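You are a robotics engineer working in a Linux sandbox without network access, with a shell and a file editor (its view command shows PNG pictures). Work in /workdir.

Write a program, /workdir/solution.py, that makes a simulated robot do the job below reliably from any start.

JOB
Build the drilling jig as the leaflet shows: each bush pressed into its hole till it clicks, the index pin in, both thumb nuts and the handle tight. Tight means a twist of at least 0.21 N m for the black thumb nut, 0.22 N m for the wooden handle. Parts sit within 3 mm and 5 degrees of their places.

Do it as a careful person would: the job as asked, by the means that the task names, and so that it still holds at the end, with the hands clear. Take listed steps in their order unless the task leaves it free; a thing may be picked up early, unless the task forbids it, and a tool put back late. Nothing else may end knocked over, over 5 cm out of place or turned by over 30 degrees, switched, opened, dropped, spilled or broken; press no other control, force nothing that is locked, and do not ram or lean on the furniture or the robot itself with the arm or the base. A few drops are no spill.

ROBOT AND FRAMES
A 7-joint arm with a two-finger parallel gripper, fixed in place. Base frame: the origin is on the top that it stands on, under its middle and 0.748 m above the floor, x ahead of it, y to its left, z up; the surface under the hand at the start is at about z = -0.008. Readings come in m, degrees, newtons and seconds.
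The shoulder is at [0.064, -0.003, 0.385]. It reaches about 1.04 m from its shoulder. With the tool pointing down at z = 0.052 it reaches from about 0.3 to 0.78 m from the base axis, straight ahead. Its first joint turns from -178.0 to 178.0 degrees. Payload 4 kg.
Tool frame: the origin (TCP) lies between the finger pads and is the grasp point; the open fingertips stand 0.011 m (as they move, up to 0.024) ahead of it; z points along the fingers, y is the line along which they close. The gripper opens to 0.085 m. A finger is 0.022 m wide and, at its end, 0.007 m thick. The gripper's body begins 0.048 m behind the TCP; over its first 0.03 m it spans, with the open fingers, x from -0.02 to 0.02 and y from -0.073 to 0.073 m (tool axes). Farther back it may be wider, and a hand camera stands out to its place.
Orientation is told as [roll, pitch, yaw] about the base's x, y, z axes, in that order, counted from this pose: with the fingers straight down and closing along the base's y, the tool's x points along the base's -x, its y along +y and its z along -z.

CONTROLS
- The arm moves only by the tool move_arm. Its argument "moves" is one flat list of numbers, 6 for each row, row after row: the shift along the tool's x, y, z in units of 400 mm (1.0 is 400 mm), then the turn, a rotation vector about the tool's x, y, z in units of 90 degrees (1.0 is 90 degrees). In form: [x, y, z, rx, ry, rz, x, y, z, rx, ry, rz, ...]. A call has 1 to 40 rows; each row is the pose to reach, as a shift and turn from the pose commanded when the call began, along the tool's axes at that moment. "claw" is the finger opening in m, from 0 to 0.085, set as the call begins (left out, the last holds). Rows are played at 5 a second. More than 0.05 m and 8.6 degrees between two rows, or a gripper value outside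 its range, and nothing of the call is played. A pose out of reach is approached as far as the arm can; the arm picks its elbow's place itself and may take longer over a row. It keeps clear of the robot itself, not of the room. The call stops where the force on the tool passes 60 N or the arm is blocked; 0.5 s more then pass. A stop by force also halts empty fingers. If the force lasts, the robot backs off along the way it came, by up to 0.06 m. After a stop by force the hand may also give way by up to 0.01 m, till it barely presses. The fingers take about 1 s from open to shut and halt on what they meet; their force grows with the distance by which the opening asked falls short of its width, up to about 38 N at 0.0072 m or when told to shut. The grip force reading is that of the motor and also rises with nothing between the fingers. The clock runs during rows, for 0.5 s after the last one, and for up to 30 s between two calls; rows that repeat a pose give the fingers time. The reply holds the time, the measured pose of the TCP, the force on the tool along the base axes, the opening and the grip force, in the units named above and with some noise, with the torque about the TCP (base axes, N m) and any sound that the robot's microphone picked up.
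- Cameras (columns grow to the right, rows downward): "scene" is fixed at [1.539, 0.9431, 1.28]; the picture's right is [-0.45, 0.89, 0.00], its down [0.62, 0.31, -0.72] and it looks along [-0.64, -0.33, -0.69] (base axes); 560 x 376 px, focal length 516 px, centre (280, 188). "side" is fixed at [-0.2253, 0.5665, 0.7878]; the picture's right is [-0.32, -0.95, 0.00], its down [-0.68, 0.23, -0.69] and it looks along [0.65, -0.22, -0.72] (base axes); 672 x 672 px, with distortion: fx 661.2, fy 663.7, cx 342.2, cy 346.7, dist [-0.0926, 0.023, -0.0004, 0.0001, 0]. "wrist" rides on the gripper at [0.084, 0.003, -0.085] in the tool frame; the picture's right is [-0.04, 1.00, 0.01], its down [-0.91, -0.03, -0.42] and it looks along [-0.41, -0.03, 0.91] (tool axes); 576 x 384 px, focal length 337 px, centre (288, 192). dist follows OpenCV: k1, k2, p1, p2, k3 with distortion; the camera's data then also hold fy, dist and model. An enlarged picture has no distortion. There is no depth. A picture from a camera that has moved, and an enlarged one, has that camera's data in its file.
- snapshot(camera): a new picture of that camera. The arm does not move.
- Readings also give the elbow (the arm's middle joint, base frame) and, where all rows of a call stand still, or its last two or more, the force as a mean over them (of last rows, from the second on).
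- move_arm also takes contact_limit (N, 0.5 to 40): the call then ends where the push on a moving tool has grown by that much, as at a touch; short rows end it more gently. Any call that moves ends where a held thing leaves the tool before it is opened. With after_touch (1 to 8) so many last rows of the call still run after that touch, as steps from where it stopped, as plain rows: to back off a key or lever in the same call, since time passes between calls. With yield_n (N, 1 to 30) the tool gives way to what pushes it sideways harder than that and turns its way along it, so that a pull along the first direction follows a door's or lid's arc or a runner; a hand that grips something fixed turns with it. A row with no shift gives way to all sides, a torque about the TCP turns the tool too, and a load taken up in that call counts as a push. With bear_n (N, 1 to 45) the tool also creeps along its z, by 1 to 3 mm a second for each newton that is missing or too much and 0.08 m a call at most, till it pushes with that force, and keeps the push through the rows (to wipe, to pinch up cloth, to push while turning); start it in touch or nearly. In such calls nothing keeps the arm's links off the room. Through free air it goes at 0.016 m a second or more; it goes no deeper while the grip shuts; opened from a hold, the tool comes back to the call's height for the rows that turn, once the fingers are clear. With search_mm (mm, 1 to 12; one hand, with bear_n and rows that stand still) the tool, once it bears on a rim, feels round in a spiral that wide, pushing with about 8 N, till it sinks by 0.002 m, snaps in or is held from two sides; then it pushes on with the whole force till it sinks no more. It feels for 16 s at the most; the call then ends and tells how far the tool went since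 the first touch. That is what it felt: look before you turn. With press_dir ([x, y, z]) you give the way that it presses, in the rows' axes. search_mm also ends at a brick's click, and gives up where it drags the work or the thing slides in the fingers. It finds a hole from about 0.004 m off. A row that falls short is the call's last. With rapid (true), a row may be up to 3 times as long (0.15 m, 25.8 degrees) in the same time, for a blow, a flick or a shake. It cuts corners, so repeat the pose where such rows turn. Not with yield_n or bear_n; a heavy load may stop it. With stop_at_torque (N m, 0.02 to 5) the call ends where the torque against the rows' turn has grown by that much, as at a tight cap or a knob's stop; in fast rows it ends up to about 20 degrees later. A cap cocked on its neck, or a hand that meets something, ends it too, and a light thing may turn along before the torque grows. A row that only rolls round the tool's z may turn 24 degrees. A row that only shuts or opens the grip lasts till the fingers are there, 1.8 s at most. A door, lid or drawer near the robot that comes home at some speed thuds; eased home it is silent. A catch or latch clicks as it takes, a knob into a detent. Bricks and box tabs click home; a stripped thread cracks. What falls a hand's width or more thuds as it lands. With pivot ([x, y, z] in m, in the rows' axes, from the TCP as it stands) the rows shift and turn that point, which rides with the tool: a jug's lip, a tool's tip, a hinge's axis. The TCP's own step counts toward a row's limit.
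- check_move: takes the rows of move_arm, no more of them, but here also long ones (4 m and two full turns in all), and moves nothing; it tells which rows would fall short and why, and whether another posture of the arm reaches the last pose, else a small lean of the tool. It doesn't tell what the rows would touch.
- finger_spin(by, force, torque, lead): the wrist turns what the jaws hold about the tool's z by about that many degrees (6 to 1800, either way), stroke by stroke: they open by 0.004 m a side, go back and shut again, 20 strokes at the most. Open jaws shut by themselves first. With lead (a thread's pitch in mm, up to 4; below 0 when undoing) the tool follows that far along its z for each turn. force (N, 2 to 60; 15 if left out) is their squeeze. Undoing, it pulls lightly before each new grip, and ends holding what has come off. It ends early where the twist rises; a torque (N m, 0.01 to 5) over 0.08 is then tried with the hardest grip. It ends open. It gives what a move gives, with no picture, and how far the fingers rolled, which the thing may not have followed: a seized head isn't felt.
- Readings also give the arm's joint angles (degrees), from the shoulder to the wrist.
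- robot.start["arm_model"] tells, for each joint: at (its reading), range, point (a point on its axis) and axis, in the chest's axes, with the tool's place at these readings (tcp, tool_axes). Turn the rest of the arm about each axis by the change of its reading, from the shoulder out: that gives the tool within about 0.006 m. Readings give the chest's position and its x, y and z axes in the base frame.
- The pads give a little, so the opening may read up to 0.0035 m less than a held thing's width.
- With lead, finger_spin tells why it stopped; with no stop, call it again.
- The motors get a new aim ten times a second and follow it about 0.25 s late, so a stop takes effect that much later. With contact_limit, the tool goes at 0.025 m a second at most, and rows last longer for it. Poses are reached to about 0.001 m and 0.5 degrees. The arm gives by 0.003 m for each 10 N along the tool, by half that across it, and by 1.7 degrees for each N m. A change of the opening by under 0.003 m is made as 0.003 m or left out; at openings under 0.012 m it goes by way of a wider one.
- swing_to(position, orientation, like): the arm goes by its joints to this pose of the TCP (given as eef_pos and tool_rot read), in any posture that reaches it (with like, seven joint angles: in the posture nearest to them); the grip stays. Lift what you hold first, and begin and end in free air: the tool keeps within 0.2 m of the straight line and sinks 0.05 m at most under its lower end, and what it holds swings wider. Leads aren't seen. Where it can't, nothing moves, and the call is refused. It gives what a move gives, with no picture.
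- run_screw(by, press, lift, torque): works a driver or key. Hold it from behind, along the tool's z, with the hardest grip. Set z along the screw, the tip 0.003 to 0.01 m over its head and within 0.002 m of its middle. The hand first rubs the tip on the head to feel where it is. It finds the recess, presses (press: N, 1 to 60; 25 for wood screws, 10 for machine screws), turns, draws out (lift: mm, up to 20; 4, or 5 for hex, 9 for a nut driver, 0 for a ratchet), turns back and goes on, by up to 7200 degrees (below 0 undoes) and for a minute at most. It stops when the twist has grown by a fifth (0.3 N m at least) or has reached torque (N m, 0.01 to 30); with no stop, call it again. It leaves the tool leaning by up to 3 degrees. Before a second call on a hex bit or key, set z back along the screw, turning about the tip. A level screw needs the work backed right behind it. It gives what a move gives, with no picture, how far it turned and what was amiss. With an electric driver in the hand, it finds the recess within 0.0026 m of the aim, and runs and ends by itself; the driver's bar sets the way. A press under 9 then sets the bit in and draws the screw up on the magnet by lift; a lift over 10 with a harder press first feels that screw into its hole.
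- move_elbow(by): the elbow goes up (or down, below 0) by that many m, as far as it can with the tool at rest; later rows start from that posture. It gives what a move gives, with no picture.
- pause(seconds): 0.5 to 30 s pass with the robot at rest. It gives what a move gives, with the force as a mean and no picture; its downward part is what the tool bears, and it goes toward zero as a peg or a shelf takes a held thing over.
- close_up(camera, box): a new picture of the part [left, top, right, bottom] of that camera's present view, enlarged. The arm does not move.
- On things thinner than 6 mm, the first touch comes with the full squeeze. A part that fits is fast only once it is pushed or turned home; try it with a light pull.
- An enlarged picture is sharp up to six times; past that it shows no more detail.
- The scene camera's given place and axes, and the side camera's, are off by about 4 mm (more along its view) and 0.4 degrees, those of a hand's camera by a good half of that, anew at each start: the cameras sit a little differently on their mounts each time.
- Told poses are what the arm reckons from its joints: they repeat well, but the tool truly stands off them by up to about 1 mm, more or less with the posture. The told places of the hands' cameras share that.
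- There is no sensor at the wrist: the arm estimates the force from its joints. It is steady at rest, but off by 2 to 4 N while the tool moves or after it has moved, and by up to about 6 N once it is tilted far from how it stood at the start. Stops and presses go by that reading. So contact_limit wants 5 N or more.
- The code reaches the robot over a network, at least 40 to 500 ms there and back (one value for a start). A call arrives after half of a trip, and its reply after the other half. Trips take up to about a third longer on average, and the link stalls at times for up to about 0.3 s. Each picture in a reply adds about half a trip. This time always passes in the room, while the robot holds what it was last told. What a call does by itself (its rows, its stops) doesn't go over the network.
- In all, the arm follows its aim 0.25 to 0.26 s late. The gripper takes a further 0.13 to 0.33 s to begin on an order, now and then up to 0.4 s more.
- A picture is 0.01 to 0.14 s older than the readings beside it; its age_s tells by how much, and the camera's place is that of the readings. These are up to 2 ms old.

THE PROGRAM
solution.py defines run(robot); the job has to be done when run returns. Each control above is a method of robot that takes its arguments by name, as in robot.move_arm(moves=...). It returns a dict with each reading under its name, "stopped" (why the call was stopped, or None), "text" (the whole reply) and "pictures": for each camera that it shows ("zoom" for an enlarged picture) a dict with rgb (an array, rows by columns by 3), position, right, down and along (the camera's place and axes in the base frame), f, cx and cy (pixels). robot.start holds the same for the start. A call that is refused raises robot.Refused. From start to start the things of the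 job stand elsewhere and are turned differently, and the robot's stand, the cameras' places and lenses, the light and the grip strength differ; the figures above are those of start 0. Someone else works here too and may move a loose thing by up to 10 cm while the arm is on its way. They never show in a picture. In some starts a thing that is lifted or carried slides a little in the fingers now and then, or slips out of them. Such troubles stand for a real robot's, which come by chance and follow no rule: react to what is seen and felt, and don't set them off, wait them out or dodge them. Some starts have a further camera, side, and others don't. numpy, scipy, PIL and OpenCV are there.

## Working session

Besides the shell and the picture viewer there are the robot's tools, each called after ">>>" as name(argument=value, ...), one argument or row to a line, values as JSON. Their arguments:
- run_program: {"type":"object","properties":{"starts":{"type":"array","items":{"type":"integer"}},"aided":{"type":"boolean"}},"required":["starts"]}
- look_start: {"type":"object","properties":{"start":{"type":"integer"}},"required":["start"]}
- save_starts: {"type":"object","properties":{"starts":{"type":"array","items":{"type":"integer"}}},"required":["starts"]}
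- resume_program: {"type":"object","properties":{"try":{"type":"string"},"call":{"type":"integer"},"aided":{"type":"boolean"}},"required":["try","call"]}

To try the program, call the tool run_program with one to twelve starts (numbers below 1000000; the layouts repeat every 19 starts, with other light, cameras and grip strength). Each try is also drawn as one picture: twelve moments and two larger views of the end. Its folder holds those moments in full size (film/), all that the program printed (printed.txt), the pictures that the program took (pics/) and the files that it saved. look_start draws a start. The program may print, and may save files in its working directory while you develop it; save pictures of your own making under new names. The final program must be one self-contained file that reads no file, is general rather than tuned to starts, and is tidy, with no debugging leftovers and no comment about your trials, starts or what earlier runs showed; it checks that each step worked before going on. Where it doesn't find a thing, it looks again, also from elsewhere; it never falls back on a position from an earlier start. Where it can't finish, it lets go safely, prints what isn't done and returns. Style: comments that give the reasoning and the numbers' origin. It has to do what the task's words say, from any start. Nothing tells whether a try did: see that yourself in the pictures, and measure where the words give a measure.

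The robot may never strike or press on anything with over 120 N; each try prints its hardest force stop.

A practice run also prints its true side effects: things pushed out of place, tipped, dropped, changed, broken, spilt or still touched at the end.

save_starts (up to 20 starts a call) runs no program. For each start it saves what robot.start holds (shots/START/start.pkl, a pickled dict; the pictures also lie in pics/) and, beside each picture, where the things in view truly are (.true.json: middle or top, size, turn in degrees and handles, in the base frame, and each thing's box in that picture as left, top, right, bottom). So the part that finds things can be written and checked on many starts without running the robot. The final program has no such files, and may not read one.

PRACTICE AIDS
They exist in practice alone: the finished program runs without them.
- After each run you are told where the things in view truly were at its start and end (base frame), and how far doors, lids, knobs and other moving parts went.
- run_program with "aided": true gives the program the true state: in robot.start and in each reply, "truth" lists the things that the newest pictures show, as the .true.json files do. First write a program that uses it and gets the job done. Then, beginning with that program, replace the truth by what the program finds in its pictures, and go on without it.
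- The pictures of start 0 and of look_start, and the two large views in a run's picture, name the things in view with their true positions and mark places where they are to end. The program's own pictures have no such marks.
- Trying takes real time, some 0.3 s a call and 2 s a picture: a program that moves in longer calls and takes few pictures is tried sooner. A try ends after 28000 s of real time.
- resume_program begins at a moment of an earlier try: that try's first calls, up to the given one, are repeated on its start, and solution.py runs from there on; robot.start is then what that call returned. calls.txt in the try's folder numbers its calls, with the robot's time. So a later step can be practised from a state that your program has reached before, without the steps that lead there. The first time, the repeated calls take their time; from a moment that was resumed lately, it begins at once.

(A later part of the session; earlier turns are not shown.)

```bash
cd /workdir && cat src/30_shapes.py src/35_grips.py
```

```text
# ---------------------------------------------------------------------------
# What the things look like. Sizes are in mm here, measured in enlarged pictures. A shape's
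# origin is the middle of its underside as it sits in the finished jig.
# ---------------------------------------------------------------------------


def block_of(x, y, low, high, at=(0, 0), is_round=False):
    return Solid(pose(np.array([*at, (low + high) / 2]) * MM),
                 (x / 2 * MM, y / 2 * MM, (high - low) / 2 * MM), is_round)


def placed(solids, T):
    return [Solid(T @ s.T, s.half, s.is_round) for s in solids]


def ring_edges(centre, radius, spacing=1.5 * MM):
    angles = circle(max(8, int(2 * np.pi * radius / spacing)))
    return centre + heading(angles) * radius, heading(angles + np.pi / 2)


def line_edges(a, b, spacing=1.5 * MM):
    n = max(1, int(norm(b - a) / spacing))
    return a + (b - a) * ((np.arange(n) + 0.5) / n)[:, None], np.tile(unit(b - a), (n, 1))


def moved_edges(T, points, tangents):
    return apply(T, points), tangents @ axes_of(T).T


def joined(edges):
    return tuple(np.concatenate(part) for part in zip(*edges))


class Turned:
    """A solid of revolution, given by its section (radius, height) from the bottom bore up."""

    def __init__(self, section, solids):
        self.section, self.solids = np.array(section) * MM, solids
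        self.radius, self.height = self.section.max(0)

    def edges(self, eye):
        """Points and tangents of the rims and outlines seen from eye, all in its own frame."""
        start, end = self.section, np.roll(self.section, -1, 0)
        normals = unit((end - start)[:, ::-1] * [1, -1])
        levels = (normals * start).sum(1) - normals[:, 1] * eye[2]
        found = []
        for k, (radius, z) in enumerate(start):
            if radius > 0:
                points, tangents = ring_edges(UP * z, radius)
                outward = points[:, :2] @ eye[:2] / radius
                before, after = (normals[j, 0] * outward > levels[j] for j in (k - 1, k))
                sharp = normals[k - 1] @ normals[k] < 0.5
                shows = before | after if sharp else before ^ after
                found.append((points[shows], tangents[shows]))
            span = normals[k, 0] * norm(eye[:2])
            if abs(levels[k]) < abs(span) and k < len(start) - 1:
                for side in (-1, 1):
                    out = heading(bearing(eye) + side * np.arccos(levels[k] / span))
                    found.append(line_edges(out * radius + UP * z,
                                            out * end[k, 0] + UP * end[k, 1]))
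        points, tangents = joined(found)
        sight = points + unit(eye - points) * np.geomspace(0.4 * MM, self.height, 24)[:, None, None]
        shows = ~self.contains(sight).any(0)
        return points[shows], tangents[shows]

    def contains(self, points):
        r, z = norm(points[..., :2]), points[..., 2]
        outer = np.interp(z, self.section[1:-1, 1], self.section[1:-1, 0], left=0, right=0)
        return (r < outer - 0.1 * MM) & (r > self.section[-1, 0] + 0.1 * MM)


class Flat:
    """A thing with flat faces.

    Each of edges is ((points, tangents), normal, normal) and shows when one of these two
    faces does. Each of sides is (pose at rest, a, b): in that pose a long edge runs level
    along x from a to b, and the thing can be found by it.
    """

    def __init__(self, edges, solids, sides):
        self.points, self.tangents = joined([edge[0] for edge in edges])
        self.normals = np.concatenate([np.tile(e[1:], (len(e[0][0]), 1, 1)) for e in edges])
        self.solids, self.sides = solids, sides
        self.radius, _, self.height = solids[0].corners().max(0)

    def edges(self, eye):
        shows = (self.normals @ unit(eye - self.points)[..., None] > 0.1).any((1, 2))
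        return self.points[shows], self.tangents[shows]


class Assembly:
    """Shapes that are fast to one another, as (shape, pose), and solids that lie on them."""

    def __init__(self, members, covers):
        self.members, self.covers = members, covers
        self.radius, self.height = members[0][0].radius, members[0][0].height
        self.solids = self.solids_without(None)

    def solids_without(self, member):
        return self.covers + [solid for m in self.members if m is not member
                              for solid in placed(m[0].solids, m[1])]

    def edges(self, eye):
        found = []
        for member in self.members:
            shape, T = member
            points, tangents = moved_edges(T, *shape.edges(apply(inverse(T), eye)))
            shows = ~behind(self.solids_without(member), points, eye)
            found.append((points[shows], tangents[shows]))
        return joined(found)


def board(length, width, height, rests, holes=(), bore=0):
    """A board that may rest on so many of these: its face, its long side, its end."""
    body, edges, sides = block_of(length, width, 0, height), [], []
    for k in range(3):
        along, a, b = np.roll(np.eye(3), k, 0)
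        for faces in itertools.product((a, -a), (b, -b)):
            ends = origin(body.T) + (sum(faces) + [-along, along]) * body.half
            edges.append((line_edges(*ends, 4 * MM), *faces))
    for hole, (z, face) in itertools.product(holes, ((0, -UP), (height, UP))):
        edges.append((ring_edges(np.array([*hole, z]) * MM, bore / 2 * MM), face, face))
    for R in (np.eye(3), turn(EX, np.pi / 2), np.roll(np.eye(3), 1, 1))[:rests]:
        x, y, z = np.abs(R) @ body.half
        rest = pose(UP * z, R) @ inverse(body.T)
        sides += [(rest, *np.array([(-x, edge, 2 * z), (x, edge, 2 * z)])) for edge in (-y, y)]
    return Flat(edges, [body], sides)


def bush(bore):
    return Turned([(bore / 2, 0), (6, 0), (6, 16), (9, 16), (9, 28), (bore / 2, 28)],
                  [block_of(12, 12, 0, 16, is_round=True), block_of(18, 18, 16, 28, is_round=True)])


PLATE_TOP, STUD_TOP = 24 * MM, 62 * MM
HOLES = [(-112 + 32 * k, -35) for k in range(8)]
STUDS = [(-85, 35), (0, 35), (85, 35)]
STUD = Turned([(0, 0), (4, 0), (4, 37), (3.1, 37.9), (3.1, 38), (0, 38)],
              [block_of(8, 8, 0, 38, is_round=True)])

# The leaflet's page is 420 x 300 mm and leans back by 30 degrees on a foot and two struts.
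# In the page's frame x runs to the right and y up from the middle of its lower edge. Its
# "from above" panel draws the finished jig about this point, at this scale.
PAGE = pose(UP * 4 * MM, turn(EX, 60 * DEG))
DRAWING_AT, DRAWING_SCALE = np.array([100, 44.5]), 0.525


def leaflet():
    drawn = [(DRAWING_AT + np.multiply(at, DRAWING_SCALE), np.multiply(size, DRAWING_SCALE))
             for at, size in (((0, 0), (280, 130)), (STUDS[1], (250, 36)))]
    edges, sides = [], []
    for at, size in [((0, 150), (420, 300))] + drawn:
        square = np.array([(-1, -1, 0), (1, -1, 0), (1, 1, 0), (-1, 1, 0)]) / 2
        c = apply(PAGE, (square * [*size, 0] + [*at, 0]) * MM)
        edges += [(line_edges(c[k - 1], c[k], size[0] / 40 * MM), z_axis(PAGE), z_axis(PAGE))
                  for k in range(4)]
        sides += [(pose(), c[0], c[1]), (pose(), c[3], c[2])]
    stand = [block_of(424, 192, 0, 5, (0, 99)), block_of(270, 90, 0, 150, (0, 140))]
    return Flat(edges, placed([block_of(424, 304, -6, 1, (0, 150))], PAGE) + stand, sides[:4])


@dataclass(eq=False)
class Kind:
    name: str
    shape: object
    count: int = 1
    colour: str = ""
    grip_at: float = 0.0  # height of the middle of the band that the pads take it by
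    grip_width: float = 0.0
    grip_depth: float = 0.0  # how far the fingertips go past that middle
    lying: tuple = ()  # at rest on its side: its axis' tilt, and its origin's height
    max_lean: float = 0.0  # of the tool against the part's axis, when it is fitted


def part_kind(name, shape, count, colour, grip, lying, max_lean):
    return Kind(name, shape, count, colour, *np.array(grip) * MM,
                (lying[0] * DEG, lying[1] * MM), max_lean * DEG)


GOLD = part_kind("gold bush", bush(8), 3, "gold", (22, 18, 4), (90, 9), 60)
SILVER = part_kind("silver bush", bush(5), 4, "grey", (22, 18, 4), (90, 9), 60)
PIN = part_kind("index pin", Turned(
    [(0, 0), (6, 0), (6, 16), (9, 16), (9, 38.5), (7.5, 40), (0, 40)],
    [block_of(12, 12, 0, 16, is_round=True), block_of(18, 18, 16, 40, is_round=True)]),
    1, "red", (29, 18, 8), (90, 9), 60)
SPACER = part_kind("spacer", Turned(
    [(4.5, 0), (13, 0), (13, 8), (4.5, 8)], [block_of(26, 26, 0, 8, is_round=True)]),
    2, "grey", (4, 26, 3), (90, 13), 35)
NUT = part_kind("thumb nut", Turned(
    [(4.2, 0), (9, 0), (9, 6), (14.8, 6), (14.8, 18), (4.2, 18)],
    [block_of(30, 30, 0, 18, is_round=True)]),
    2, "black", (12, 29.5, 6), (90, 14.5), 3)
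HANDLE = part_kind("handle", Turned(
    [(4.2, 0), (12, 0), (12, 22), (14, 30), (20, 40), (20, 54), (16, 58.5), (9, 62), (0, 62)],
    [block_of(26, 26, 0, 30, is_round=True), block_of(40, 40, 30, 62, is_round=True)]),
    1, "wood", (47, 40, 9), (79, 11.8), 55)
FENCE = part_kind("fence", board(250, 36, 18, 2, [(x, 0) for x, _ in STUDS], 9.2),
                  1, "wood", (9, 36, 6), (90, 18), 25)
PLATE = Kind("jig plate", board(280, 130, 24, 1, HOLES, 12.2))
BLOCK = Kind("drilled block", board(164, 94, 22, 3), colour="wood")
LEAFLET = Kind("leaflet", leaflet())
TURNED_KINDS = (GOLD, SILVER, PIN, SPACER, NUT, HANDLE)
FLAT_KINDS = (LEAFLET, PLATE, FENCE, BLOCK)


def middle(kind, T):
    return origin(T) + z_axis(T) * kind.shape.height / 2


def at_rest(kind, tilt, yaw, spot):
    """The pose of a part at rest with its middle over spot: upright, lying or upside down."""
    rests = [(0.0, 0.0), kind.lying, (np.pi, kind.shape.height)]
    tilt, height = min(rests, key=lambda rest: abs(rest[0] - tilt))
    R = turn(UP, yaw) @ turn(EY, tilt)
    return pose(spot + UP * height - R[..., 2] * [1, 1, 0] * kind.shape.height / 2, R)


def tilt_of(T):
    return np.arccos(np.clip(T[..., 2, 2], -1, 1))


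def jig_shape(seats):
    """The plate with its studs and the parts in these seats. Parts on studs have play."""
    members = [(PLATE.shape, pose())] + [(STUD, pose(np.r_[at, 24] * MM)) for at in STUDS]
    members += [(seat.kind.shape, seat.T) for seat in seats if seat.in_hole]
    return Assembly(members, [solid for seat in seats if not seat.in_hole
                              for solid in placed(seat.kind.shape.solids, seat.T)])


def pinches(centre, depth, width, headings, leans):
    """Tool poses that pinch level across centre, and their leans.

    The tool leans about the line of the pinch, by each of leans (degrees) toward each of
    the headings. The pads' lowest corners are depth below the centre, and the centre is in
    the middle of what the pads cover at its height.
    """
    towards, lean = (a.ravel() for a in np.meshgrid(headings, np.multiply(leans, DEG)))
    R = turn(UP, towards) @ turn(EY, -lean) @ TOOL_DOWN
    ahead, lean = heading(towards) * np.copysign(1, lean)[:, None], np.abs(lean) + 1e-6
    back = depth * np.tan(lean)
    front = np.minimum((depth + 0.1 * MM) / np.tan(lean), 2 * PAD_HALF_WIDTH / np.cos(lean) - back)
    tip = (centre + ahead * (PAD_HALF_WIDTH * np.cos(lean) - (front - back) / 2)[:, None]
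           + UP * (PAD_HALF_WIDTH * np.sin(lean) - depth)[:, None])
    return pose(tip - R[..., 2] * fingertip(width), R), lean
```

```bash
cd /workdir && cat src/40_vision.py
```

```text
# ---------------------------------------------------------------------------
# Seeing. Things are found and measured by their edges, which hold in any light; colour
# only tells apart the kinds of one shape.
# ---------------------------------------------------------------------------

DIRECTIONS = 12  # edges are sorted into so many directions


def sample(image, uv):
    """The image at pixel positions uv, interpolated."""
    flat = uv.reshape(len(uv), -1, 2).astype(np.float32)
    values = cv2.remap(image, flat, None, cv2.INTER_LINEAR, borderMode=cv2.BORDER_REPLICATE)
    return values.reshape(uv.shape[:-1] + image.shape[2:])


class Picture:
    """A picture without distortion. T is the camera's pose (right, down, along)."""

    def __init__(self, rgb, T, f, centre):
        self.rgb, self.T, self.f, self.centre = rgb.astype(np.float32), T, f, np.array(centre)
        self.size = np.array(rgb.shape[1::-1])
        self.covered = np.zeros(rgb.shape[:2], np.uint8)  # where the hand is in the way
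        self._maps, self._windows = None, {}
        fine = self.rgb - cv2.GaussianBlur(self.rgb, (0, 0), 1.5)
        self.grain = max(0.5, float(np.median(norm(fine))))

    @property
    def eye(self):
        return origin(self.T)

    def depth(self, points):
        return np.maximum((points - self.eye) @ z_axis(self.T), 1e-3)

    def pixel_size(self, point):
        return self.depth(point) / self.f

    def project(self, points):
        across = (points - self.eye) @ self.T[:3, :2]
        return self.centre + self.f * across / self.depth(points)[..., None]

    def on_level(self, uv, z):
        ray = (uv - self.centre) / self.f @ self.T[:3, :2].T + z_axis(self.T)
        return self.eye + ray * ((z - self.eye[2]) / np.minimum(ray[..., 2], -1e-3))[..., None]

    def pixels(self, uv):
        """Row and column indices for uv, and which of them are in plain view."""
        whole = np.rint(uv).astype(int)
        inside = whole.clip(2, self.size - 3)
        index = inside[..., 1], inside[..., 0]
        return index, (inside == whole).all(-1) & (self.covered[index] == 0)

    def shows(self, points):
        return self.pixels(self.project(points))[1]

    def cover_hand(self, T, opening):
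        for side in (-1, 1):
            self.fill(self.covered, apply(T, finger_corners(opening) * [1, side, 1]))
        balls = hand_balls(opening)
        for centre, radius in zip(ball_centres(T, balls), balls[:, 3]):
            if 10 * MM < radius < self.depth(centre) - 10 * MM:
                rim = heading(circle(12)) @ turn_onto(UP, unit(self.eye - centre)).T
                self.fill(self.covered, centre + rim * radius * 1.1)

    def fill(self, mask, points):
        """Marks in mask what the hull of the points covers."""
        a, b = np.triu_indices(len(points))
        points = np.linspace(points[a], points[b], 8).reshape(-1, 3)
        points = points[self.depth(points) > 0.02]
        if len(points):
            hull = cv2.convexHull(np.rint(self.project(points)).astype(np.int32))
            cv2.fillConvexPoly(mask, hull, 1)

    def reduced(self, point, pixel_size):
        """This picture with pixels of about that size at the point."""
        k = max(1, int(round(pixel_size / self.pixel_size(point))))
        w, h = self.size // k

        def shrink(image):
            return cv2.resize(image[:h * k, :w * k], (w, h), interpolation=cv2.INTER_AREA)

        small = Picture(shrink(self.rgb), self.T, self.f / k, (self.centre + 0.5) / k - 0.5)
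        small.covered = shrink(self.covered)
        return small

    def from_above(self, level, pixel_size):
        """This picture as if taken straight down, with pixels of that size on the level."""
        height = self.eye[2] - level
        corners = self.on_level(self.size * [(0, 0), (0, 1), (1, 0), (1, 1)], level) - self.eye
        low, high = np.sort(corners.clip(-1.4 * height, 1.4 * height), 0)[[0, -1]]
        x, y = np.meshgrid(np.arange(low[0], high[0], pixel_size),
                           np.arange(high[1], low[1], -pixel_size))
        ground = self.eye + np.stack([x, y, np.full_like(x, -height)], -1)
        source = self.reduced(self.on_level(self.size / 2, level), pixel_size * 0.7)
        top = Picture(sample(source.rgb, source.project(ground)), pose(self.eye, turn(EX, np.pi)),
                      height / pixel_size, np.array([-low[0], high[1]]) / pixel_size)
        top.covered, top.grain = np.uint8(~self.shows(ground)), source.grain
        return top

    def normals(self, points, tangents):
        along = unit(self.project(points + tangents * 0.1 * MM) - self.project(points))
        return along[..., ::-1] * [1, -1]

    def edge_maps(self):
        """For each direction a map that is near 1 on and beside the edges that run so.

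        An edge is a slope that is much steeper than the slope round it, which leaves out
        soft shadows and the gleam on round metal.
        """
        if self._maps is None:
            grid = np.stack(np.meshgrid(*[np.arange(-5, 6)] * 2, [0]), -1)[:, :, 0]
            slopes = []
            for angle in circle(DIRECTIONS) / 2:
                across, along = grid @ heading(angle), grid @ heading(angle + np.pi / 2)
                fine, wide = (across * np.exp(-(across / width) ** 2 / 2 - along ** 2 / 8)
                              for width in (0.8, 2.2))
                fine, wide = (cv2.filter2D(self.rgb, -1, k / (k * across).sum()) for k in (fine, wide))
                slopes.append(np.minimum(norm(fine), 2 * norm(fine - wide)))
            steepest = cv2.dilate(np.max(slopes, 0), np.ones((3, 3), np.uint8)) + 1e-3
            self._maps = np.stack([np.minimum(1, 3.5 * cv2.GaussianBlur(
                self.clarity(slope) * (slope / steepest) ** 8, (0, 0), 1.5)) for slope in slopes])
        return self._maps

    def clarity(self, slope):
        """How far a slope stands out from the grain, from 0 to 1."""
        return slope ** 3 / (slope ** 3 + (0.6 + 0.55 * self.grain) ** 3)

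    def directions(self, points, tangents):
        angles = bearing(self.normals(points, tangents))
        return np.rint(angles / np.pi * DIRECTIONS).astype(int) % DIRECTIONS

    def best_offset(self, points, tangents, offsets):
        """Of these offsets in space, the one that lays the most of these edges on seen ones."""
        index, seen = self.pixels(self.project(points + offsets[:, None]))
        gain = (self.edge_maps()[(self.directions(points, tangents), *index)] - 0.3) * seen
        return gain.sum(1).max(), offsets[gain.sum(1).argmax()]

    def best_shift(self, points, tangents, span):
        """Likewise for every other shift in the picture within span pixels, which is quicker."""
        if span not in self._windows:
            gain = (self.edge_maps() - 0.3) * (self.covered == 0)
            self._windows[span] = np.lib.stride_tricks.sliding_window_view(
                np.pad(gain, ((0,), (span,), (span,))), (2 * span + 1,) * 2, (1, 2))[..., ::2, ::2]
        index = self.directions(points, tangents), *self.pixels(self.project(points))[0]
        evidence = np.tensordot(self.lengths(points, tangents), self._windows[span][index], 1)
        _, most, _, at = cv2.minMaxLoc(evidence)
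        return most, 2 * np.array(at) - span

    def lengths(self, points, tangents):
        """How much of each piece of edge is left after foreshortening."""
        return norm(np.cross(tangents, unit(points - self.eye))).astype(np.float32)

    def nearest_edges(self, points, tangents, reach):
        """The edge next to each point, sought across it: its place, normal and weight."""
        uv, normals = self.project(points), self.normals(points, tangents)
        reach = max(2.0, reach / self.pixel_size(points.mean(0)))
        steps = np.arange(-np.ceil(reach) - 6, np.ceil(reach) + 6.1, 0.5)
        grid = (uv[:, None, None] + normals[:, None, None] * steps[:, None, None]
                + (normals[:, ::-1] * [1, -1])[:, None, None] * np.arange(-2.5, 3)[:, None])
        profiles = sample(self.rgb, grid).mean(2)
        fine, wide = (2 * ndimage.gaussian_filter1d(profiles, width, 1, order=1, mode="nearest")
                      for width in (1.6, 4.4))
        slope = np.minimum(1.3 * norm(fine), 2 * norm(fine - wide))
        crest = (slope >= np.roll(slope, 1, 1)) & (slope > np.roll(slope, -1, 1))
        clarity = self.clarity(slope)
        merit = (crest * clarity * slope ** 0.5 * np.exp(-(steps / reach) ** 2)
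                 * (np.abs(steps) <= reach))
        rows, best = np.arange(len(uv)), merit.argmax(1).clip(1, len(steps) - 2)
        a, b, c = (slope[rows, best + k] for k in (-1, 0, 1))
        offset = steps[best] + 0.25 * ((c - a) / np.maximum(2 * b - a - c, 1e-6)).clip(-1, 1)
        weight = clarity[rows, best] * (merit[rows, best] > 0)
        return uv + normals * offset[:, None], normals, weight


def seen_edges(picture, shape, T, screens):
    """The shape's edges, in its own frame, that the picture should show with it at T."""
    points, tangents = shape.edges(apply(inverse(T), picture.eye))
    there = apply(T, points)
    shows = picture.shows(there) & ~behind(screens, there, picture.eye)
    return points[shows], tangents[shows]


def share_in_view(picture, shape, T, screens):
    facing = shape.edges(apply(inverse(T), picture.eye))[0]
    return len(seen_edges(picture, shape, T, screens)[0]) / max(len(facing), 1)


def fit(views, spreads, reaches, screens=()):
    """Finds the numbers x that lay shapes on their edges.

    views holds (picture, shape, place), where place(x) is the shape's pose; spreads are the
    expected sizes of x. Each round seeks the edges within the next of reaches. Returns x and
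    the share of the edges in view that were found where they belong.
    """
    spreads = np.array(spreads)
    x, share = np.zeros(len(spreads)), 0.0
    for reach in reaches:
        pairs = []
        for picture, shape, place in views:
            T = place(x)
            points, tangents = seen_edges(picture, shape, T, screens)
            if len(points) >= 8:
                there, along = moved_edges(T, points, tangents)
                found = picture.nearest_edges(there, along, reach)
                slack = max(0.5, reach / 4 / picture.pixel_size(there.mean(0)))
                pairs.append((picture, place, points, slack, *found))
        if not pairs:
            return x, 0.0

        def misses(x):
            return np.concatenate([
                ((picture.project(apply(place(x), points)) - uv) * normals).sum(1) / slack
                for picture, place, points, slack, uv, normals, _ in pairs])

        clarity = np.concatenate([pair[-1] for pair in pairs])
        for _ in range(5):
            miss = misses(x)
            slopes = np.stack([misses(x + step) - miss for step in np.diag(spreads) / 100], 1) * 100
            weighted = slopes.T * clarity / (1 + miss ** 2) / 4
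            x = x - spreads * np.linalg.solve(weighted @ slopes + np.eye(len(x)),
                                              weighted @ miss + x / spreads)
        share = float(np.mean(clarity * (np.abs(misses(x)) < 2)))
    return x, share


def slid(T, x, about):
    """T shifted by x[:3] and turned by x[3] about the vertical through a point."""
    return pose(about + x[:3], turn(UP, x[3])) @ pose(-about) @ T


def refine(pictures, shape, T, reach, screens=(), rise=0.3 * MM):
    """The pose near T at which a thing at rest fits the pictures, and how well it fits."""
    def place(x):
        return slid(T, x, apply(T, UP * shape.height / 2))

    x, share = fit([(picture, shape, place) for picture in pictures],
                   [reach, reach, rise, reach / shape.radius],
                   np.geomspace(reach, min(reach, 0.8 * MM), 4), screens)
    return place(x), share


def colours_of(picture, kind, T):
    """The colour names that suit the thing at T. Ratios of channels outlast the lighting."""
    if isinstance(kind.shape, Turned):
        centre = apply(T, UP * kind.grip_at)
        across = turn_onto(UP, unit(picture.eye - centre))
        points = centre + heading(circle(24)) @ across.T * kind.grip_width * 0.3
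    else:
        points = apply(T, np.linspace(-EX, EX, 40) * kind.shape.radius + UP * kind.shape.height / 2)
    points = points[picture.shows(points)]
    if not len(points):
        return {""}
    r, g, b = np.median(sample(picture.rgb, picture.project(points)), 0) + 1
    tests = {"red": g / r < 0.55, "gold": g / r > 0.62 and b / g < 0.58,
             "wood": 0.5 < g / r < 0.95 and 0.45 < b / g < 0.88 and b / r < 0.72,
             "grey": b / r > 0.62 and g > 45,
             "black": b / r > 0.62 and g < 0.8 * np.percentile(picture.rgb[::4, ::4, 1], 90)}
    return {name for name, holds in tests.items() if holds} | {""}


def straight_edges(picture):
    """The longest straight edges in the picture, as pairs of pixel positions."""
    detector = cv2.createLineSegmentDetector(quant=1.0)
    found = [detector.detect(picture.rgb[..., k].astype(np.uint8))[0] for k in (0, 2)]
    ends = np.concatenate([np.zeros((0, 2, 2))]
                          + [f.reshape(-1, 2, 2) for f in found if f is not None])
    ends = ends[picture.pixels(ends.mean(1))[1]]
    return ends[np.argsort(-norm(ends[:, 0] - ends[:, 1]))[:70]]


def find_flat(picture, kind, shape, level, lines, screens):
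    """Seeks a flat thing: each straight edge is tried as one of its long sides.

    Returns its pose, the share of its edges that show, and the share that is in view.
    """
    guesses = []
    for (rest, start, end), ends in itertools.product(kind.shape.sides, [*lines, *lines[:, ::-1]]):
        a, b = picture.on_level(ends, level + start[2])
        length, seen_length = norm(end - start), norm(b - a)
        if not 0.25 * length < seen_length < length + 20 * MM or norm(a - SHOULDER) > 1.3:
            continue
        T = pose((a + b) / 2, turn(UP, bearing(b - a))) @ pose(-(start + end) / 2) @ rest
        points, tangents = moved_edges(T, *kind.shape.edges(apply(inverse(T), picture.eye)))
        play = abs(length - seen_length) / 2 + 4 * MM
        slides = np.arange(-play, play, 4 * MM)[:, None] * unit(b - a)
        evidence, slide = picture.best_offset(points[::2], tangents[::2], slides)
        guesses.append((evidence, shifted(T, slide)))
    results = [(None, 0.0, 0.0)]
    for evidence, T in sorted(guesses, key=lambda guess: -guess[0])[:6]:
        if evidence > 5 and kind.colour in colours_of(picture, kind, T):
            T, share = refine([picture], shape, T, 6 * MM, screens, rise=4 * MM)
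            results.append((T, share, share_in_view(picture, shape, T, screens)))
    return max(results, key=lambda result: (result[1] - 0.4) * result[2])


def find_spots(picture, level, known):
    """Places where something small stands out from its ground, and how much, plainest first.

    A wide median filter keeps long edges and soft shadows but wipes out small things.
    """
    pixel = 1.4 * MM
    top = picture.from_above(level + 9 * MM, pixel)
    ground = cv2.medianBlur(top.rgb.astype(np.uint8), int(0.04 / pixel) * 2 + 1)
    taken = cv2.dilate(top.covered, np.ones((11, 11), np.uint8))
    for solid in known:
        top.fill(taken, Solid(solid.T, np.array(solid.half) + 3 * MM).corners())
    contrast = np.minimum(norm(cv2.GaussianBlur(top.rgb, (0, 0), 0.8) - ground), 60)
    edges = top.edge_maps().max(0)
    salience = np.sqrt(cv2.GaussianBlur(contrast * (1 - taken), (0, 0), 6 * MM / pixel)
                       * cv2.GaussianBlur(edges * (1 - taken), (0, 0), 9 * MM / pixel))
    peaks = (salience == ndimage.maximum_filter(salience, int(0.03 / pixel))) & (salience > 1)
    rows, columns = np.nonzero(peaks & (taken == 0))
    spots = top.on_level(np.stack([columns, rows], -1), level + 9 * MM) - UP * 9 * MM
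    return sorted(zip(spots, salience[rows, columns]), key=lambda spot: -spot[1])


def identify(picture, spot, kinds, screens):
    """Which turned part rests near spot, and how: (kind, pose, share of its edges found)."""
    picture = picture.reduced(spot, 0.27 * MM)
    guesses = []
    for kind in kinds:
        span = int((9 * MM + kind.shape.height / 4) / picture.pixel_size(spot))
        rests = [(0, 0), (np.pi, 0)][:1 if kind is SPACER else 2]
        rests += [(np.pi / 2, yaw) for yaw in circle(90 if kind is HANDLE else 48)]
        for tilt, yaw in rests:
            T = at_rest(kind, tilt, yaw, spot)
            edges = moved_edges(T, *kind.shape.edges(apply(inverse(T), picture.eye)))
            evidence, shift = picture.best_shift(*edges, span)
            centre = middle(kind, T)
            moved = picture.on_level(picture.project(centre) + shift, centre[2])
            guesses.append((evidence, kind, shifted(T, moved - centre)))
    guesses.sort(key=lambda guess: -guess[0])
    suiting = (g for g in guesses[:120] if g[1].colour in colours_of(picture, *g[1:]))
    best, most = (None, None, 0.0), 0.0
    for _, kind, T in itertools.islice(suiting, 6):
        T, share = refine([picture], kind.shape, T, 1.6 * MM, screens)
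        edges = moved_edges(T, *seen_edges(picture, kind.shape, T, screens))
        evidence = (share - 0.3) * picture.lengths(*edges).sum()
        if evidence > most and share_in_view(picture, kind.shape, T, screens) > 0.6:
            best, most = (kind, T, share), evidence
    return best
```

```bash
cd /workdir && cat src/50_arm.py src/60_bench.py
```

```text
# ---------------------------------------------------------------------------
# The robot's controls.
# ---------------------------------------------------------------------------

ROW_TIME = 0.2
TOUCH = 6.0  # N; the force reading is off by up to 4 N while the arm moves
CREEP = 0.008  # m/s; a stop comes 0.25 s late, which then adds about 4 N


@dataclass(eq=False)
class Thing:
    kind: Kind
    T: np.ndarray


class Dropped(Setback):
    """The part has left the fingers."""


def picture_of(data, camera_error=np.eye(4)):
    axes = Rotation.from_matrix(np.c_[data["right"], data["down"], data["along"]]).as_matrix()
    return Picture(data["rgb"], pose(data["position"], axes) @ camera_error, data["f"],
                   (data["cx"] - 0.5, data["cy"] - 0.5))


class Arm:
    """The controls in terms of poses, the latest readings, and what the fingers hold."""

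    def __init__(self, robot):
        self.robot = robot
        self.load = None  # the held Thing, with its pose in the tool's frame
        self.sounds = ""
        self.call("pause", seconds=0.5)
        self.lens = picture_of(robot.snapshot(camera="wrist")["pictures"]["wrist"])
        self.told_mount, self.camera_error = inverse(self.T) @ self.lens.T, np.eye(4)

    def call(self, control, **arguments):
        try:
            reply = getattr(self.robot, control)(**arguments)
        except self.robot.Refused as refusal:
            raise Setback(f"{control} was refused: {refusal}") from refusal
        turned = Rotation.from_euler("xyz", reply["tool_rot"], degrees=True).as_matrix()
        self.T = pose(reply["eef_pos"], turned @ TOOL_DOWN)
        self.q = np.array(reply["joint angles"]) * DEG
        self.width, self.stopped = reply["gripper_width"], reply["stopped"] or ""
        self.force = np.array(reply["contact_force"])
        self.sounds += str(reply.get("heard", ""))
        if self.load and ("left the tool" in self.stopped or self.width < 3 * MM):
            name, self.load = self.load.kind.name, None
            raise Dropped(f"the {name} slipped out of the fingers")
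        return reply

    def move(self, T, speed=0.12, limit=None):
        """Goes straight to T, or until the push has grown by limit. Tells if it got there."""
        step = inverse(self.T) @ T
        twist = Rotation.from_matrix(axes_of(step)).as_rotvec()
        count = int(min(39, max(norm(origin(step)) / speed / ROW_TIME, norm(twist) / (6 * DEG)))) + 1
        rows = np.linspace(0, np.r_[origin(step) / 0.4, twist / (90 * DEG)], count + 1)[1:]
        options = {"contact_limit": limit} if limit else {}
        self.call("move_arm", moves=rows.ravel().tolist(), **options)
        return not self.stopped

    def shift(self, by, speed=0.12, limit=None):
        return self.move(shifted(self.T, by), speed, limit)

    def settle(self, T):
        """Goes to T and takes out the millimetre or so that a single move leaves."""
        for _ in range(4):
            self.move(T, 0.06)
            left = inverse(self.T) @ T
            if norm(origin(left)) < 0.25 * MM and np.abs(axes_of(left) - np.eye(3)).max() < 0.2 * DEG:
                return
        if norm(origin(left)) > 2 * MM:
            raise Setback("the arm did not get to its place")

    def set_opening(self, opening):
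        self.call("move_arm", moves=[0.0] * 6, claw=float(np.clip(opening, 0, FULL_OPENING)))

    def swing(self, goal):
        """A straight joint move, in parts short enough that swing_to adds no detour."""
        count = int(np.abs(goal - self.q).max() / (60 * DEG)) + 1
        for q in np.linspace(self.q, goal, count + 1)[1:]:
            T = forward(q)[0]
            angles = Rotation.from_matrix(axes_of(T) @ TOOL_DOWN).as_euler("xyz", degrees=True)
            self.call("swing_to", position=origin(T).tolist(), orientation=angles.tolist(),
                      like=(q / DEG).tolist())
            if self.stopped:
                raise Setback(f"the arm was stopped on its way: {self.stopped}")

    def balls(self):
        """The hand and its load as they are now."""
        balls = hand_balls(self.width)
        return np.vstack([balls, load_balls(self.load.kind, self.load.T)]) if self.load else balls

    def picture(self, point=None, radius=1.0):
        """An enlarged picture of what is within radius of the point, or of the whole view."""
        size = self.lens.size
        centre = half = size / 2
        if point is not None:
            self.lens.T = self.T @ self.told_mount @ self.camera_error
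            half = size * np.clip(radius / self.lens.pixel_size(point) / size[1], 1 / 12, 1 / 2)
            centre = self.lens.project(point).clip(half, size - half)
        box = np.rint(np.r_[centre - half, centre + half]).astype(int).tolist()
        data = self.robot.close_up(camera="wrist", box=box)["pictures"]["zoom"]
        picture = picture_of(data, self.camera_error)
        picture.cover_hand(self.T, self.width)
        return picture


def load_balls(kind, T):
    """Points on a part at pose T, as balls of no size, 12 mm apart at the most."""
    points = []
    for solid in placed(kind.shape.solids, T):
        x, y, z = (np.linspace(-h, h, int(h / (6 * MM)) + 2) for h in solid.half)
        plan = heading(circle(12))[:, :2] * x[-1] if solid.is_round else itertools.product(x, y)
        points.append(apply(solid.T, [(*p, height) for p in plan for height in z]))
    return np.pad(np.concatenate(points), ((0, 0), (0, 1)))


# ---------------------------------------------------------------------------
# The bench: what lies where, and the looking that keeps that up to date.
# ---------------------------------------------------------------------------

TALLEST_THING = 0.28  # the leaflet, with the table's height in doubt
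CAMERA_DOWN = np.array([EY, EX, -UP]).T
# A thing is looked at 8 degrees above the picture's middle, clear of the fingertips.
GAZE = pose(axes=turn(EX, 8 * DEG))


class Bench:
    def __init__(self, arm):
        self.arm, self.rng = arm, np.random.default_rng(0)
        self.table = 0.0  # until it is measured: the robot stands on it
        self.things = []
        self.jig = jig_shape([])

    def all(self, kind):
        return [thing for thing in self.things if thing.kind is kind]

    def the(self, kind):
        """A thing of that kind; it is looked for if none is known."""
        self.search({kind: 1})
        if not self.all(kind):
            raise Setback(f"no {kind.name} is to be seen")
        return self.all(kind)[0]

    def shape(self, kind):
        return self.jig if kind is PLATE else kind.shape

    def solids(self, without=None):
        return [solid for thing in self.things if thing is not without
                for solid in placed(self.shape(thing.kind).solids, thing.T)]

    def screens(self, without=None):
        """All that can stand in the camera's way, apart from the hand."""
        load = self.arm.load
        held = placed(load.kind.shape.solids, self.arm.T @ load.T) if load else []
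        return STAND + self.solids(without) + held

    def room(self, without=None, floor=0.0):
        return Room(self.table + (floor if self.all(LEAFLET) else TALLEST_THING),
                    self.solids(without))

    def travel(self, q):
        """Goes to a posture. With the floor raised so, it also clears parts not yet seen."""
        stops = self.room(floor=20 * MM).route(self.arm.q, q, self.arm.balls(), self.rng)
        if stops is None:
            raise Setback("there is no clear way for the arm")
        for stop in stops:
            self.arm.swing(stop)

    def go(self, ways, dislike=0.0):
        """Travels to the beginning of the best of the ways, and returns that way."""
        q, cost = self.room().rate(ways, self.arm.balls(), self.arm.q)
        best = np.argmin(cost + dislike)
        if np.isinf(cost[best]):
            raise Setback("the arm cannot get there")
        self.travel(q[best])
        return ways[best]

    def view(self, point, distance, slants, headings=circle(12), of=None):
        """Aims the camera at a point from one of the slants (degrees), the earlier the better."""
        towards, rank = (a.ravel() for a in np.meshgrid(headings, range(len(slants))))
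        R = turn(UP, towards) @ turn(EY, -np.take(slants, rank) * DEG) @ CAMERA_DOWN
        eyes = point - R[..., 2] * distance
        patch, solids = point + heading(circle(8)) * 15 * MM, STAND + self.solids(of)
        hidden = behind(solids, patch, eyes[:, None]).mean(1)
        tools = pose(eyes, R) @ inverse(self.arm.told_mount @ GAZE)
        self.go(tools[:, None], 0.3 * rank + 4 * hidden)

    # -- Finding things --

    def search(self, wanted, rounds=3):
        """Looks over the table, near the hand first, until so many of each kind are known."""
        def missing():
            return [kind for kind, count in wanted.items() if len(self.all(kind)) < count]

        focus = np.r_[origin(self.arm.T)[:2], self.table]
        foot = np.r_[SHOULDER[:2], self.table]
        for round_ in range(rounds):
            # Three rings of views 0.3 m apart cover all that the arm can reach. Each round
            # looks from between the last one's views, and heeds fainter spots.
            start = bearing(focus - foot)
            points = [foot + heading(start + angle + round_ * 2.4 / count) * radius
                      for radius, count in ((0.24, 5), (0.5, 10), (0.77, 14))
                      for angle in circle(count)]
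            for point in sorted(points, key=lambda p: norm(p - focus))[:14 + 6 * round_]:
                if not missing():
                    return
                small = missing()[0] in TURNED_KINDS
                with suppress(Setback):
                    self.view(point, *((0.42, (20, 30, 10, -15)) if small else (0.56, (10, 0, 20))))
                    self.take_stock(2.6 - 0.6 * round_ if small else np.inf)

    def take_stock(self, faintest=2.6):
        """Notes the flat things in the present view, and the small ones that stand out so."""
        picture = self.arm.picture()
        for kind in FLAT_KINDS:
            self.note_flat(picture, kind)
        if np.isfinite(faintest):
            for spot, salience in find_spots(picture, self.table, self.screens())[:16]:
                known = any(solid.distance(spot + UP * 6 * MM) < 4 * MM for solid in self.screens())
                if salience > faintest and not known and norm((spot - SHOULDER)[:2]) < 1.02:
                    self.note_part(spot)

    def note_flat(self, picture, kind):
        """Checks a known flat thing against the picture, or seeks an unknown one in it."""
        shape = self.shape(kind)
        for thing in self.all(kind):
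            screens = self.screens(thing)
            if (share_in_view(picture, shape, thing.T, screens) < 0.5
                    or refine([picture], shape, thing.T, 3 * MM, screens, 2 * MM)[1] > 0.5):
                return
            self.things.remove(thing)
        T, share, in_view = find_flat(picture, kind, shape, self.table, straight_edges(picture),
                                      self.screens())
        if share > 0.75 and in_view > 0.6:
            self.things.append(Thing(kind, T))

    def note_part(self, spot):
        kind, T, share = identify(self.arm.picture(spot + UP * 12 * MM, 50 * MM), spot,
                                  TURNED_KINDS, self.screens())
        if share > 0.7:
            self.things = [thing for thing in self.things if thing.kind in FLAT_KINDS
                           or norm(middle(thing.kind, thing.T) - middle(kind, T)) > 15 * MM]
            self.things.append(Thing(kind, T))

    # -- Measuring --

    def calibrate(self):
        """Measures the table's height and how the hand camera truly sits, both on the plate.

        The fingertips feel the plate's top. Views from four sides agree on its place only
        with the right correction of the camera.
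        """
        arm, plate = self.arm, self.the(PLATE)
        centre = apply(plate.T, UP * PLATE_TOP)
        arm.set_opening(0)
        tools, leans = pinches(centre, 0, 0, circle(8), (0, 10, 20))
        self.go(np.stack([shifted(tools, UP * up * MM) for up in (25, 3)], 1), 4 * leans)
        if arm.shift(-UP * 45 * MM, CREEP, TOUCH):
            raise Setback("the plate was not felt where it was seen")
        self.table = ball_centres(arm.T, arm.balls())[:, 2].min() - PLATE_TOP
        plate.T[2, 3] = self.table
        arm.shift(UP * 60 * MM)
        arm.set_opening(FULL_OPENING)
        pictures = []
        for angle, slants in zip(circle(4), [(35, 25, 15), (-5, 5, 15)] * 2):
            with suppress(Setback):
                self.view(centre, 0.27, slants, bearing(plate.T[:, 1]) + angle + np.array([0, -0.4, 0.4]), plate)
                pictures.append(arm.picture())

        def placing(camera):
            return lambda x: (camera @ inverse(camera @ small_pose(x[4:]))
                              @ slid(plate.T, x, centre))

        # The task gives the camera's error as a good half of 4 mm and 0.4 degrees.
        spreads = [4 * MM, 4 * MM, 0.01 * MM, 1 * DEG] + [2 * MM] * 3 + [0.15 * DEG] * 3
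        x, share = fit([(picture, self.jig, placing(picture.T)) for picture in pictures],
                       spreads, np.geomspace(8 * MM, 1 * MM, 6), self.screens(plate))
        if share < 0.6:
            raise Setback("the views of the plate do not agree")
        plate.T = slid(plate.T, x, centre)
        arm.camera_error = arm.camera_error @ small_pose(x[4:])

    def read_leaflet(self):
        """The kind of part for each hole, from the colours in the "from above" drawing."""
        leaflet = self.the(LEAFLET)
        facing = bearing(leaflet.T[:, 1]) + np.linspace(-0.9, 0.9, 7)
        self.view(apply(leaflet.T @ PAGE, (0.04, 0.1, 0)), 0.42, (35, 25, 15, 5), facing, leaflet)
        leaflet.T, share = refine([self.arm.picture()], LEAFLET.shape, leaflet.T, 8 * MM,
                                  self.screens(leaflet), 3 * MM)
        # A head is drawn 9.5 mm wide; a ring at 3.4 mm misses both its rim and its bore.
        dots = np.pad(DRAWING_AT + np.multiply(HOLES, DRAWING_SCALE), ((0, 0), (0, 1)))
        rings = apply(leaflet.T @ PAGE, (dots[:, None] + heading(circle(16)) * 3.4) * MM)
        picture = self.arm.picture(rings.mean((0, 1)), 65 * MM)
        paper = np.percentile(picture.rgb, 85, (0, 1))
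        r, g, b = (np.median(sample(picture.rgb, picture.project(rings)), 1) / paper).T
        kinds = list(np.where(g / r < 0.62, PIN, np.where(b / r < 0.72, GOLD, SILVER)))
        if share < 0.6 or not picture.shows(rings).all() or kinds.count(PIN) != 1:
            raise Setback("the leaflet could not be read")
        return kinds
```

```bash
cd /workdir && cat dev/build.sh dev/dbg.py dev/t_survey.py dev/t_data.py dev/lib.py dev/show.py dev/ev_ident.py
```

```text
#!/bin/bash
cd /workdir; cat src/*.py "$@" > solution.py

# ======== debug hooks ========
import pickle, time, functools, traceback, io
np.set_printoptions(suppress=True, linewidth=220, precision=2)
PICS=[]; DEPTH=[0]; CALLS=[0]; NOW=[0.]; EVENTS=[]
def brief(v):
    if isinstance(v,Kind): return v.name
    if isinstance(v,Thing): return f'<{v.kind.name} {brief(v.T)}>'
    if isinstance(v,Picture): return f'pic{getattr(v,"no","?")}'
    if isinstance(v,np.ndarray):
        if v.shape==(4,4):
            t=tilt_of(v)/DEG
            return f'{np.round(origin(v)*1000,1)} t{t:.1f} y{bearing(v[:,0] if t<20 or t>160 else v[:,2])/DEG:.1f}'
        if v.shape==(3,): return str(np.round(v*1000,1))
        if v.shape==(7,): return str(np.round(v/DEG))
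        return f'arr{v.shape}'
    if isinstance(v,(float,np.floating)): return f'{v:.4g}'
    if isinstance(v,(tuple,list)):
        if v and isinstance(v[0],Solid): return '-'
        if v is TURNED_KINDS: return 'all'
        return '('+', '.join(brief(x) for x in v[:9])+')'
    if isinstance(v,dict): return '{'+', '.join(f'{brief(k)}:{brief(x)}' for k,x in v.items())+'}'
    if isinstance(v,(str,int,bool,np.bool_,type(None))): return str(v)
    return getattr(v,'name',type(v).__name__)
LOGF=io.StringIO()
def say(*a): _print(f'{NOW[0]:7.1f} #{CALLS[0]:<4d}'+' '*DEPTH[0],*a,file=LOGF)
import builtins; _print=builtins.print
def print(*a): _print(f'#{CALLS[0]}',*a); say('PRINT',*a)
def trace(owner,name,enter=True,when=None):
    f=owner[name] if isinstance(owner,dict) else getattr(owner,name)
    @functools.wraps(f)
    def g(*a,**k):
        sig=name+'('+', '.join([brief(x) for x in a[0 if isinstance(owner,dict) else 1:]]+[f'{n}={brief(x)}' for n,x in k.items()])+')'
        if enter: say(sig)
        DEPTH[0]+=1; t=time.process_time()
        try: r=f(*a,**k)
        except Setback as e:
            DEPTH[0]-=1; say('!!',name if enter else sig,e); raise
        DEPTH[0]-=1
        if (not enter or r is not None) and (when is None or when(r)): say('=' if enter else sig+' =',brief(r),f'[{time.process_time()-t:.1f}s]')
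        return r
    if isinstance(owner,dict): owner[name]=g
    else: setattr(owner,name,g)
STD=('t','eef_pos','tool_rot','contact_force','ft_torque','gripper_width','grip_force','stopped','text','pictures','truth','joint angles','elbow','chest position','chest axes','arm_model',"joints allow a turn about the tool's z of",'mean force')
class Proxy:
    def __init__(s,r): s._r=r; s.start=r.start; s.Refused=r.Refused; s.truth=None
    def __getattr__(s,n):
        def f(**k):
            r=getattr(s._r,n)(**k); CALLS[0]+=1; NOW[0]=r.get('t',NOW[0]); s.truth=r.get('truth')
            extra={a:b for a,b in r.items() if a not in STD and not a.startswith('stopped')}
            if 'eef_pos' in r and (r['stopped'] or extra or 'contact_limit' in k or VERBOSE or n=='finger_spin' or norm(np.array(r['contact_force']))>9):
                say('   .',n,{a:b for a,b in k.items() if a not in('moves','position','orientation','like')},np.array(r['eef_pos'])*1000,'F',r['contact_force'],'Tz',r['ft_torque'][2],'w',r['gripper_width'],(r['stopped'] or '')[:70],extra or '')
            return r
        return f
VERBOSE=False
_picture=Arm.picture
def _pic(self,point=None,radius=1.0):
    p=_picture(self,point,radius); p.no=len(PICS)
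    who=traceback.extract_stack(limit=2)[0].name
    PICS.append(dict(jpg=cv2.imencode('.png',p.rgb.astype(np.uint8))[1],T=p.T,f=p.f,centre=p.centre,tool=self.T,q=self.q,width=self.width,point=point,who=who,call=CALLS[0],truth=self.robot.truth,
        load=self.load and (self.load.kind.name,self.load.T),things=[(t.kind.name,t.T.copy()) for t in BENCH[0].things],table=BENCH[0].table,err=self.camera_error))
    return p
Arm.picture=_pic
BENCH=[None]
_binit=Bench.__init__
def _bi(self,arm): _binit(self,arm); BENCH[0]=self
Bench.__init__=_bi
G=globals()
for n in('calibrate','read_leaflet','view'): trace(Bench,n)
trace(G,'identify',False); trace(G,'find_flat',False,lambda r:r[1]>.6)
def guarded(body):
    def run(robot):
        t=time.time()
        try: body(Proxy(robot))
        except Exception: print(traceback.format_exc())
        finally:
            b=BENCH[0]; e=b.arm.camera_error
            say('camera error',origin(e)*1000,Rotation.from_matrix(axes_of(e)).as_rotvec()/DEG,'table',b.table*1000)
            for th in b.things: say('  ',th.kind.name,brief(middle(th.kind,th.T)),brief(th.T))
            print('real',round(time.time()-t),'cpu',round(time.process_time()),'pics',len(PICS)); open('log.txt','w').write(LOGF.getvalue())
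            pickle.dump(dict(pics=PICS,things=[(t.kind.name,t.T) for t in b.things],err=e,table=b.table),open('log.pkl','wb'))
    return run
def body(robot):
    arm=Arm(robot); b=Bench(arm)
    arm.shift(UP*max(0,0.38-arm.T[2,3]))
    b.search({LEAFLET:1,PLATE:1,FENCE:1,BLOCK:1},1)
    b.calibrate()
    try: k=b.read_leaflet()
    except Setback: pass
    b.search({GOLD:3,SILVER:4,PIN:1,SPACER:2,NUT:2,HANDLE:1},1)
run=guarded(body)
def note_part(self,spot): self.arm.picture(spot+UP*12*MM,50*MM)
Bench.note_part=note_part
def close_look(b,p): b.arm.picture(p,50*MM)
def body(robot):
    arm=Arm(robot); b=Bench(arm); rng=np.random.default_rng(int(arm.T[0,3]*1e4))
    arm.shift(UP*max(0,0.38-arm.T[2,3]))
    b.search({LEAFLET:1,PLATE:1,FENCE:1,BLOCK:1},1)
    b.calibrate()
    try: print([k.name[0] for k in b.read_leaflet()])
    except Setback as e: print(e)
    c=origin(b.the(PLATE).T)
    for a in circle(5):
        with suppress(Setback):
            b.view(c+heading(a)*.2,.42,(20,30,10,-15)); b.take_stock(2.2)
    T=robot.start['truth']; T=T['things'] if isinstance(T,dict) and 'things' in T else T
    if isinstance(T,dict): T=sum((v['things'] if isinstance(v,dict) else v for v in T.values()),[])
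    P=sorted({tuple(t['centre']) for t in T if max(t['size'])<.1},key=lambda p:bearing(np.array(p)-c))
    for p in P:
        with suppress(Setback):
            p=np.r_[np.array(p[:2])+rng.normal(0,.002,2),b.table+12*MM]
            b.view(p,.22,(35,25,15)); close_look(b,p); b.arm.picture()
run=guarded(body)
import glob,sys,pickle,time,json
sys.path.insert(0,'/workdir/dev')
open('/tmp/sol.py','w').write(''.join(open(f).read() for f in sorted(glob.glob('/workdir/src/*.py'))))
sys.path.insert(0,'/tmp')
import sol
from sol import *
from mont import mont
np.set_printoptions(suppress=True,linewidth=200,precision=3)
def pic(d): return Picture(d['rgb'],pose(d['position'],Rotation.from_matrix(np.c_[d['right'],d['down'],d['along']]).as_matrix()),d['f'],(d['cx']-.5,d['cy']-.5))
def draw(p,items,im=None,text=None,k=1):
    if im is None:
        im=p.rgb[...,::-1].astype(np.uint8).copy(); cv2.drawContours(im,cv2.findContours(p.covered,cv2.RETR_LIST,cv2.CHAIN_APPROX_NONE)[0],-1,(255,80,0),1)
        if k!=1: im=cv2.resize(im,None,fx=k,fy=k,interpolation=cv2.INTER_AREA if k<1 else cv2.INTER_CUBIC)
    for shape,T in items:
        if T is None: continue
        for u in (p.project(apply(T,seen_edges(p,shape,T,())[0]))+.5)*k-.5: cv2.circle(im,tuple(int(x) for x in np.rint(u*16)),12,(0,255,0),-1,cv2.LINE_AA,4)
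    if text: cv2.putText(im,text,(3,14),0,.45,(255,0,0),1,cv2.LINE_AA)
    return im
import os
from truth import truth
NAMES={'jig':PLATE,'red':PIN,'bee':FENCE,'alu':SPACER,'gol':GOLD,'sil':SILVER,'bla':NUT,'woo':HANDLE,'dri':BLOCK,'lea':LEAFLET}
KIND={k.name:k for k in NAMES.values()}
def layout(s):
    """true things of a start's layout, and the table height"""
    s%=19; T={}
    for d in os.listdir('/workdir/shots'):
        if int(d)%19==s:
            for t in truth(int(d)): T[(t['name'],tuple(np.round(t['centre'][:2],2)) if t['name'][:3] not in('dri','lea','jig','bee') else 0)]=t
    table=[t for t in T.values() if t['name'][:3]=='jig'][0]['foot_top_z'][0]; out=[]
    for t in T.values():
        k=NAMES[t['name'][:3]]; spot=np.r_[t['centre'][:2],table]; yaw=t['yaw']*DEG
        if k is LEAFLET: P=pose(spot,turn(UP,yaw))@pose((0,-.0965,0))
        elif k is BLOCK and t['tilt']==90: P=pose(spot,turn(UP,yaw+np.pi/2))@BLOCK.shape.sides[2][0]
        elif k in FLAT_KINDS: P=pose(spot,turn(UP,yaw))
        else: P=at_rest(k,t['tilt']*DEG,yaw+np.pi,spot)
        if not any(o.kind is k and norm(origin(o.T)-origin(P))<.01 for o in out): out.append(Thing(k,P))
    return out,table
def load(run): return pickle.load(open(f'/workdir/runs/{run}/log.pkl','rb'))
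def lpic(d):
    p=Picture(cv2.imdecode(d['jpg'],1),d['T'],d['f'],d['centre']); p.cover_hand(d['tool'],d['width']); return p
class FakeArm:
    load=None; q=np.array([0,30,0,90,0,60,0])*DEG; width=.085
    balls=Arm.balls
def bench_of(things,table):
    b=Bench(FakeArm()); b.things=[t if isinstance(t,Thing) else Thing(KIND[t[0]],t[1]) for t in things]; b.table=table; return b
"""show.py run[:i,j,k|who] ... : logged pictures with what the program believed"""
import sys; sys.path.insert(0,'/workdir/dev')
from lib import *
ims=[]
for a in sys.argv[1:]:
    run,sel=a.split(':'); L=load(run); P=L['pics']
    idx=[]
    for s in sel.split(','):
        if s[0]=='#': lo,hi=map(int,s[1:].split('-')); idx+=[i for i,d in enumerate(P) if lo<=d['call']<=hi]
        elif s[0].isdigit(): r=list(map(int,s.split('-'))); idx+=range(r[0],r[-1]+1)
        else: idx+=[i for i,d in enumerate(P) if d['who']==s]
    for i in idx:
        d=P[i]; p=lpic(d); n=P[min(i+1,len(P)-1)]
        items=[(jig_shape([]) if k=='jig plate' else KIND[k].shape,T) for k,T in n['things']]
        if d['load']: l=n['load'] or d['load']; items.append((KIND[l[0]].shape,d['tool']@l[1]))
        ims.append(draw(p,[] if os.environ.get('BARE') else items,text=f"{run} {i} #{d['call']} {d['who']}"))
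mont(ims,'/workdir/view/a.png',min(len(ims),3 if len(ims)<10 else 4),None if len(ims)<10 else 480)
import os; os.environ['OMP_NUM_THREADS']=os.environ['OPENBLAS_NUM_THREADS']='1'
import sys; sys.path.insert(0,'/workdir/dev')
from lib import *
from multiprocessing import Pool
cv2.setNumThreads(1)
def one(run):
    L=load(run); true,table=layout(int(run.split('start')[1])); out=[]
    for i,d in enumerate(L['pics']):
        if d['who'] not in('note_part','close_look'): continue
        p=lpic(d); spot=d['point']-UP*12*MM
        near=min([t for t in true if t.kind in TURNED_KINDS],key=lambda t:norm((middle(t.kind,t.T)-spot)[:2]))
        off=norm((middle(near.kind,near.T)-spot)[:2])
        if off>.03 and run[:3]=='010' and i%3: continue
        b=bench_of([t for t in true if t.kind in FLAT_KINDS],d['table'])
        t=time.time(); kind,T,share=identify(p,spot,TURNED_KINDS,b.screens()); t=time.time()-t
        ok=kind is near.kind and norm(origin(T)-origin(near.T))<5*MM
        ln=p.lengths(*moved_edges(T,*seen_edges(p,kind.shape,T,b.screens()))).sum() if kind else 0
        vis=share_in_view(p,near.kind.shape,near.T,b.screens()) if off<.025 else 0
        im=draw(p,[(kind.shape,T)] if kind else [],text=f'{run[9:]}:{i} {kind and kind.name} {share:.2f} o{off*1e3:.0f} g{p.grain:.1f}',k=.5)
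        out.append(dict(run=run,i=i,who=d['who'],true=near.kind.name if vis>.7 else None,kind=kind and kind.name,ok=ok,share=share,ln=ln,t=t,im=im,tilt=kind and round(tilt_of(T)/DEG),err=ok and (middle(kind,T)-middle(kind,near.T))*1e3))
    return out
if __name__=='__main__':
    R=sum(Pool(2).map(one,[r[5:] for r in sorted(glob.glob('runs/01[01]*'))],1),[]); pickle.dump(R,open('/tmp/ev.pkl','wb'))
    print('time',np.mean([r['t'] for r in R]))
    for who in('note_part','close_look'):
      for k in TURNED_KINDS:
        S=[r for r in R if r['true']==k.name and r['who']==who]; g=[r['share'] for r in S if r['ok']]
        print(who,k.name,len(g),'/',len(S),np.percentile(g,[0,10,50]),'len',np.median([r['ln'] for r in S]))
    F=sorted([r for r in R if not r['ok']],key=lambda r:-r['share']); print(len(F),[(r['kind'],r['tilt'],round(r['share'],2),round(r['ln'])) for r in F[:14]])
    M=[r for r in R if r['true'] and not r['ok']][:21]; M+=sorted([r for r in R if r['ok']],key=lambda r:r['share'])[:28-len(M)]
    mont([r['im'] for r in F[:14]+M],'view/a.png',7)
```

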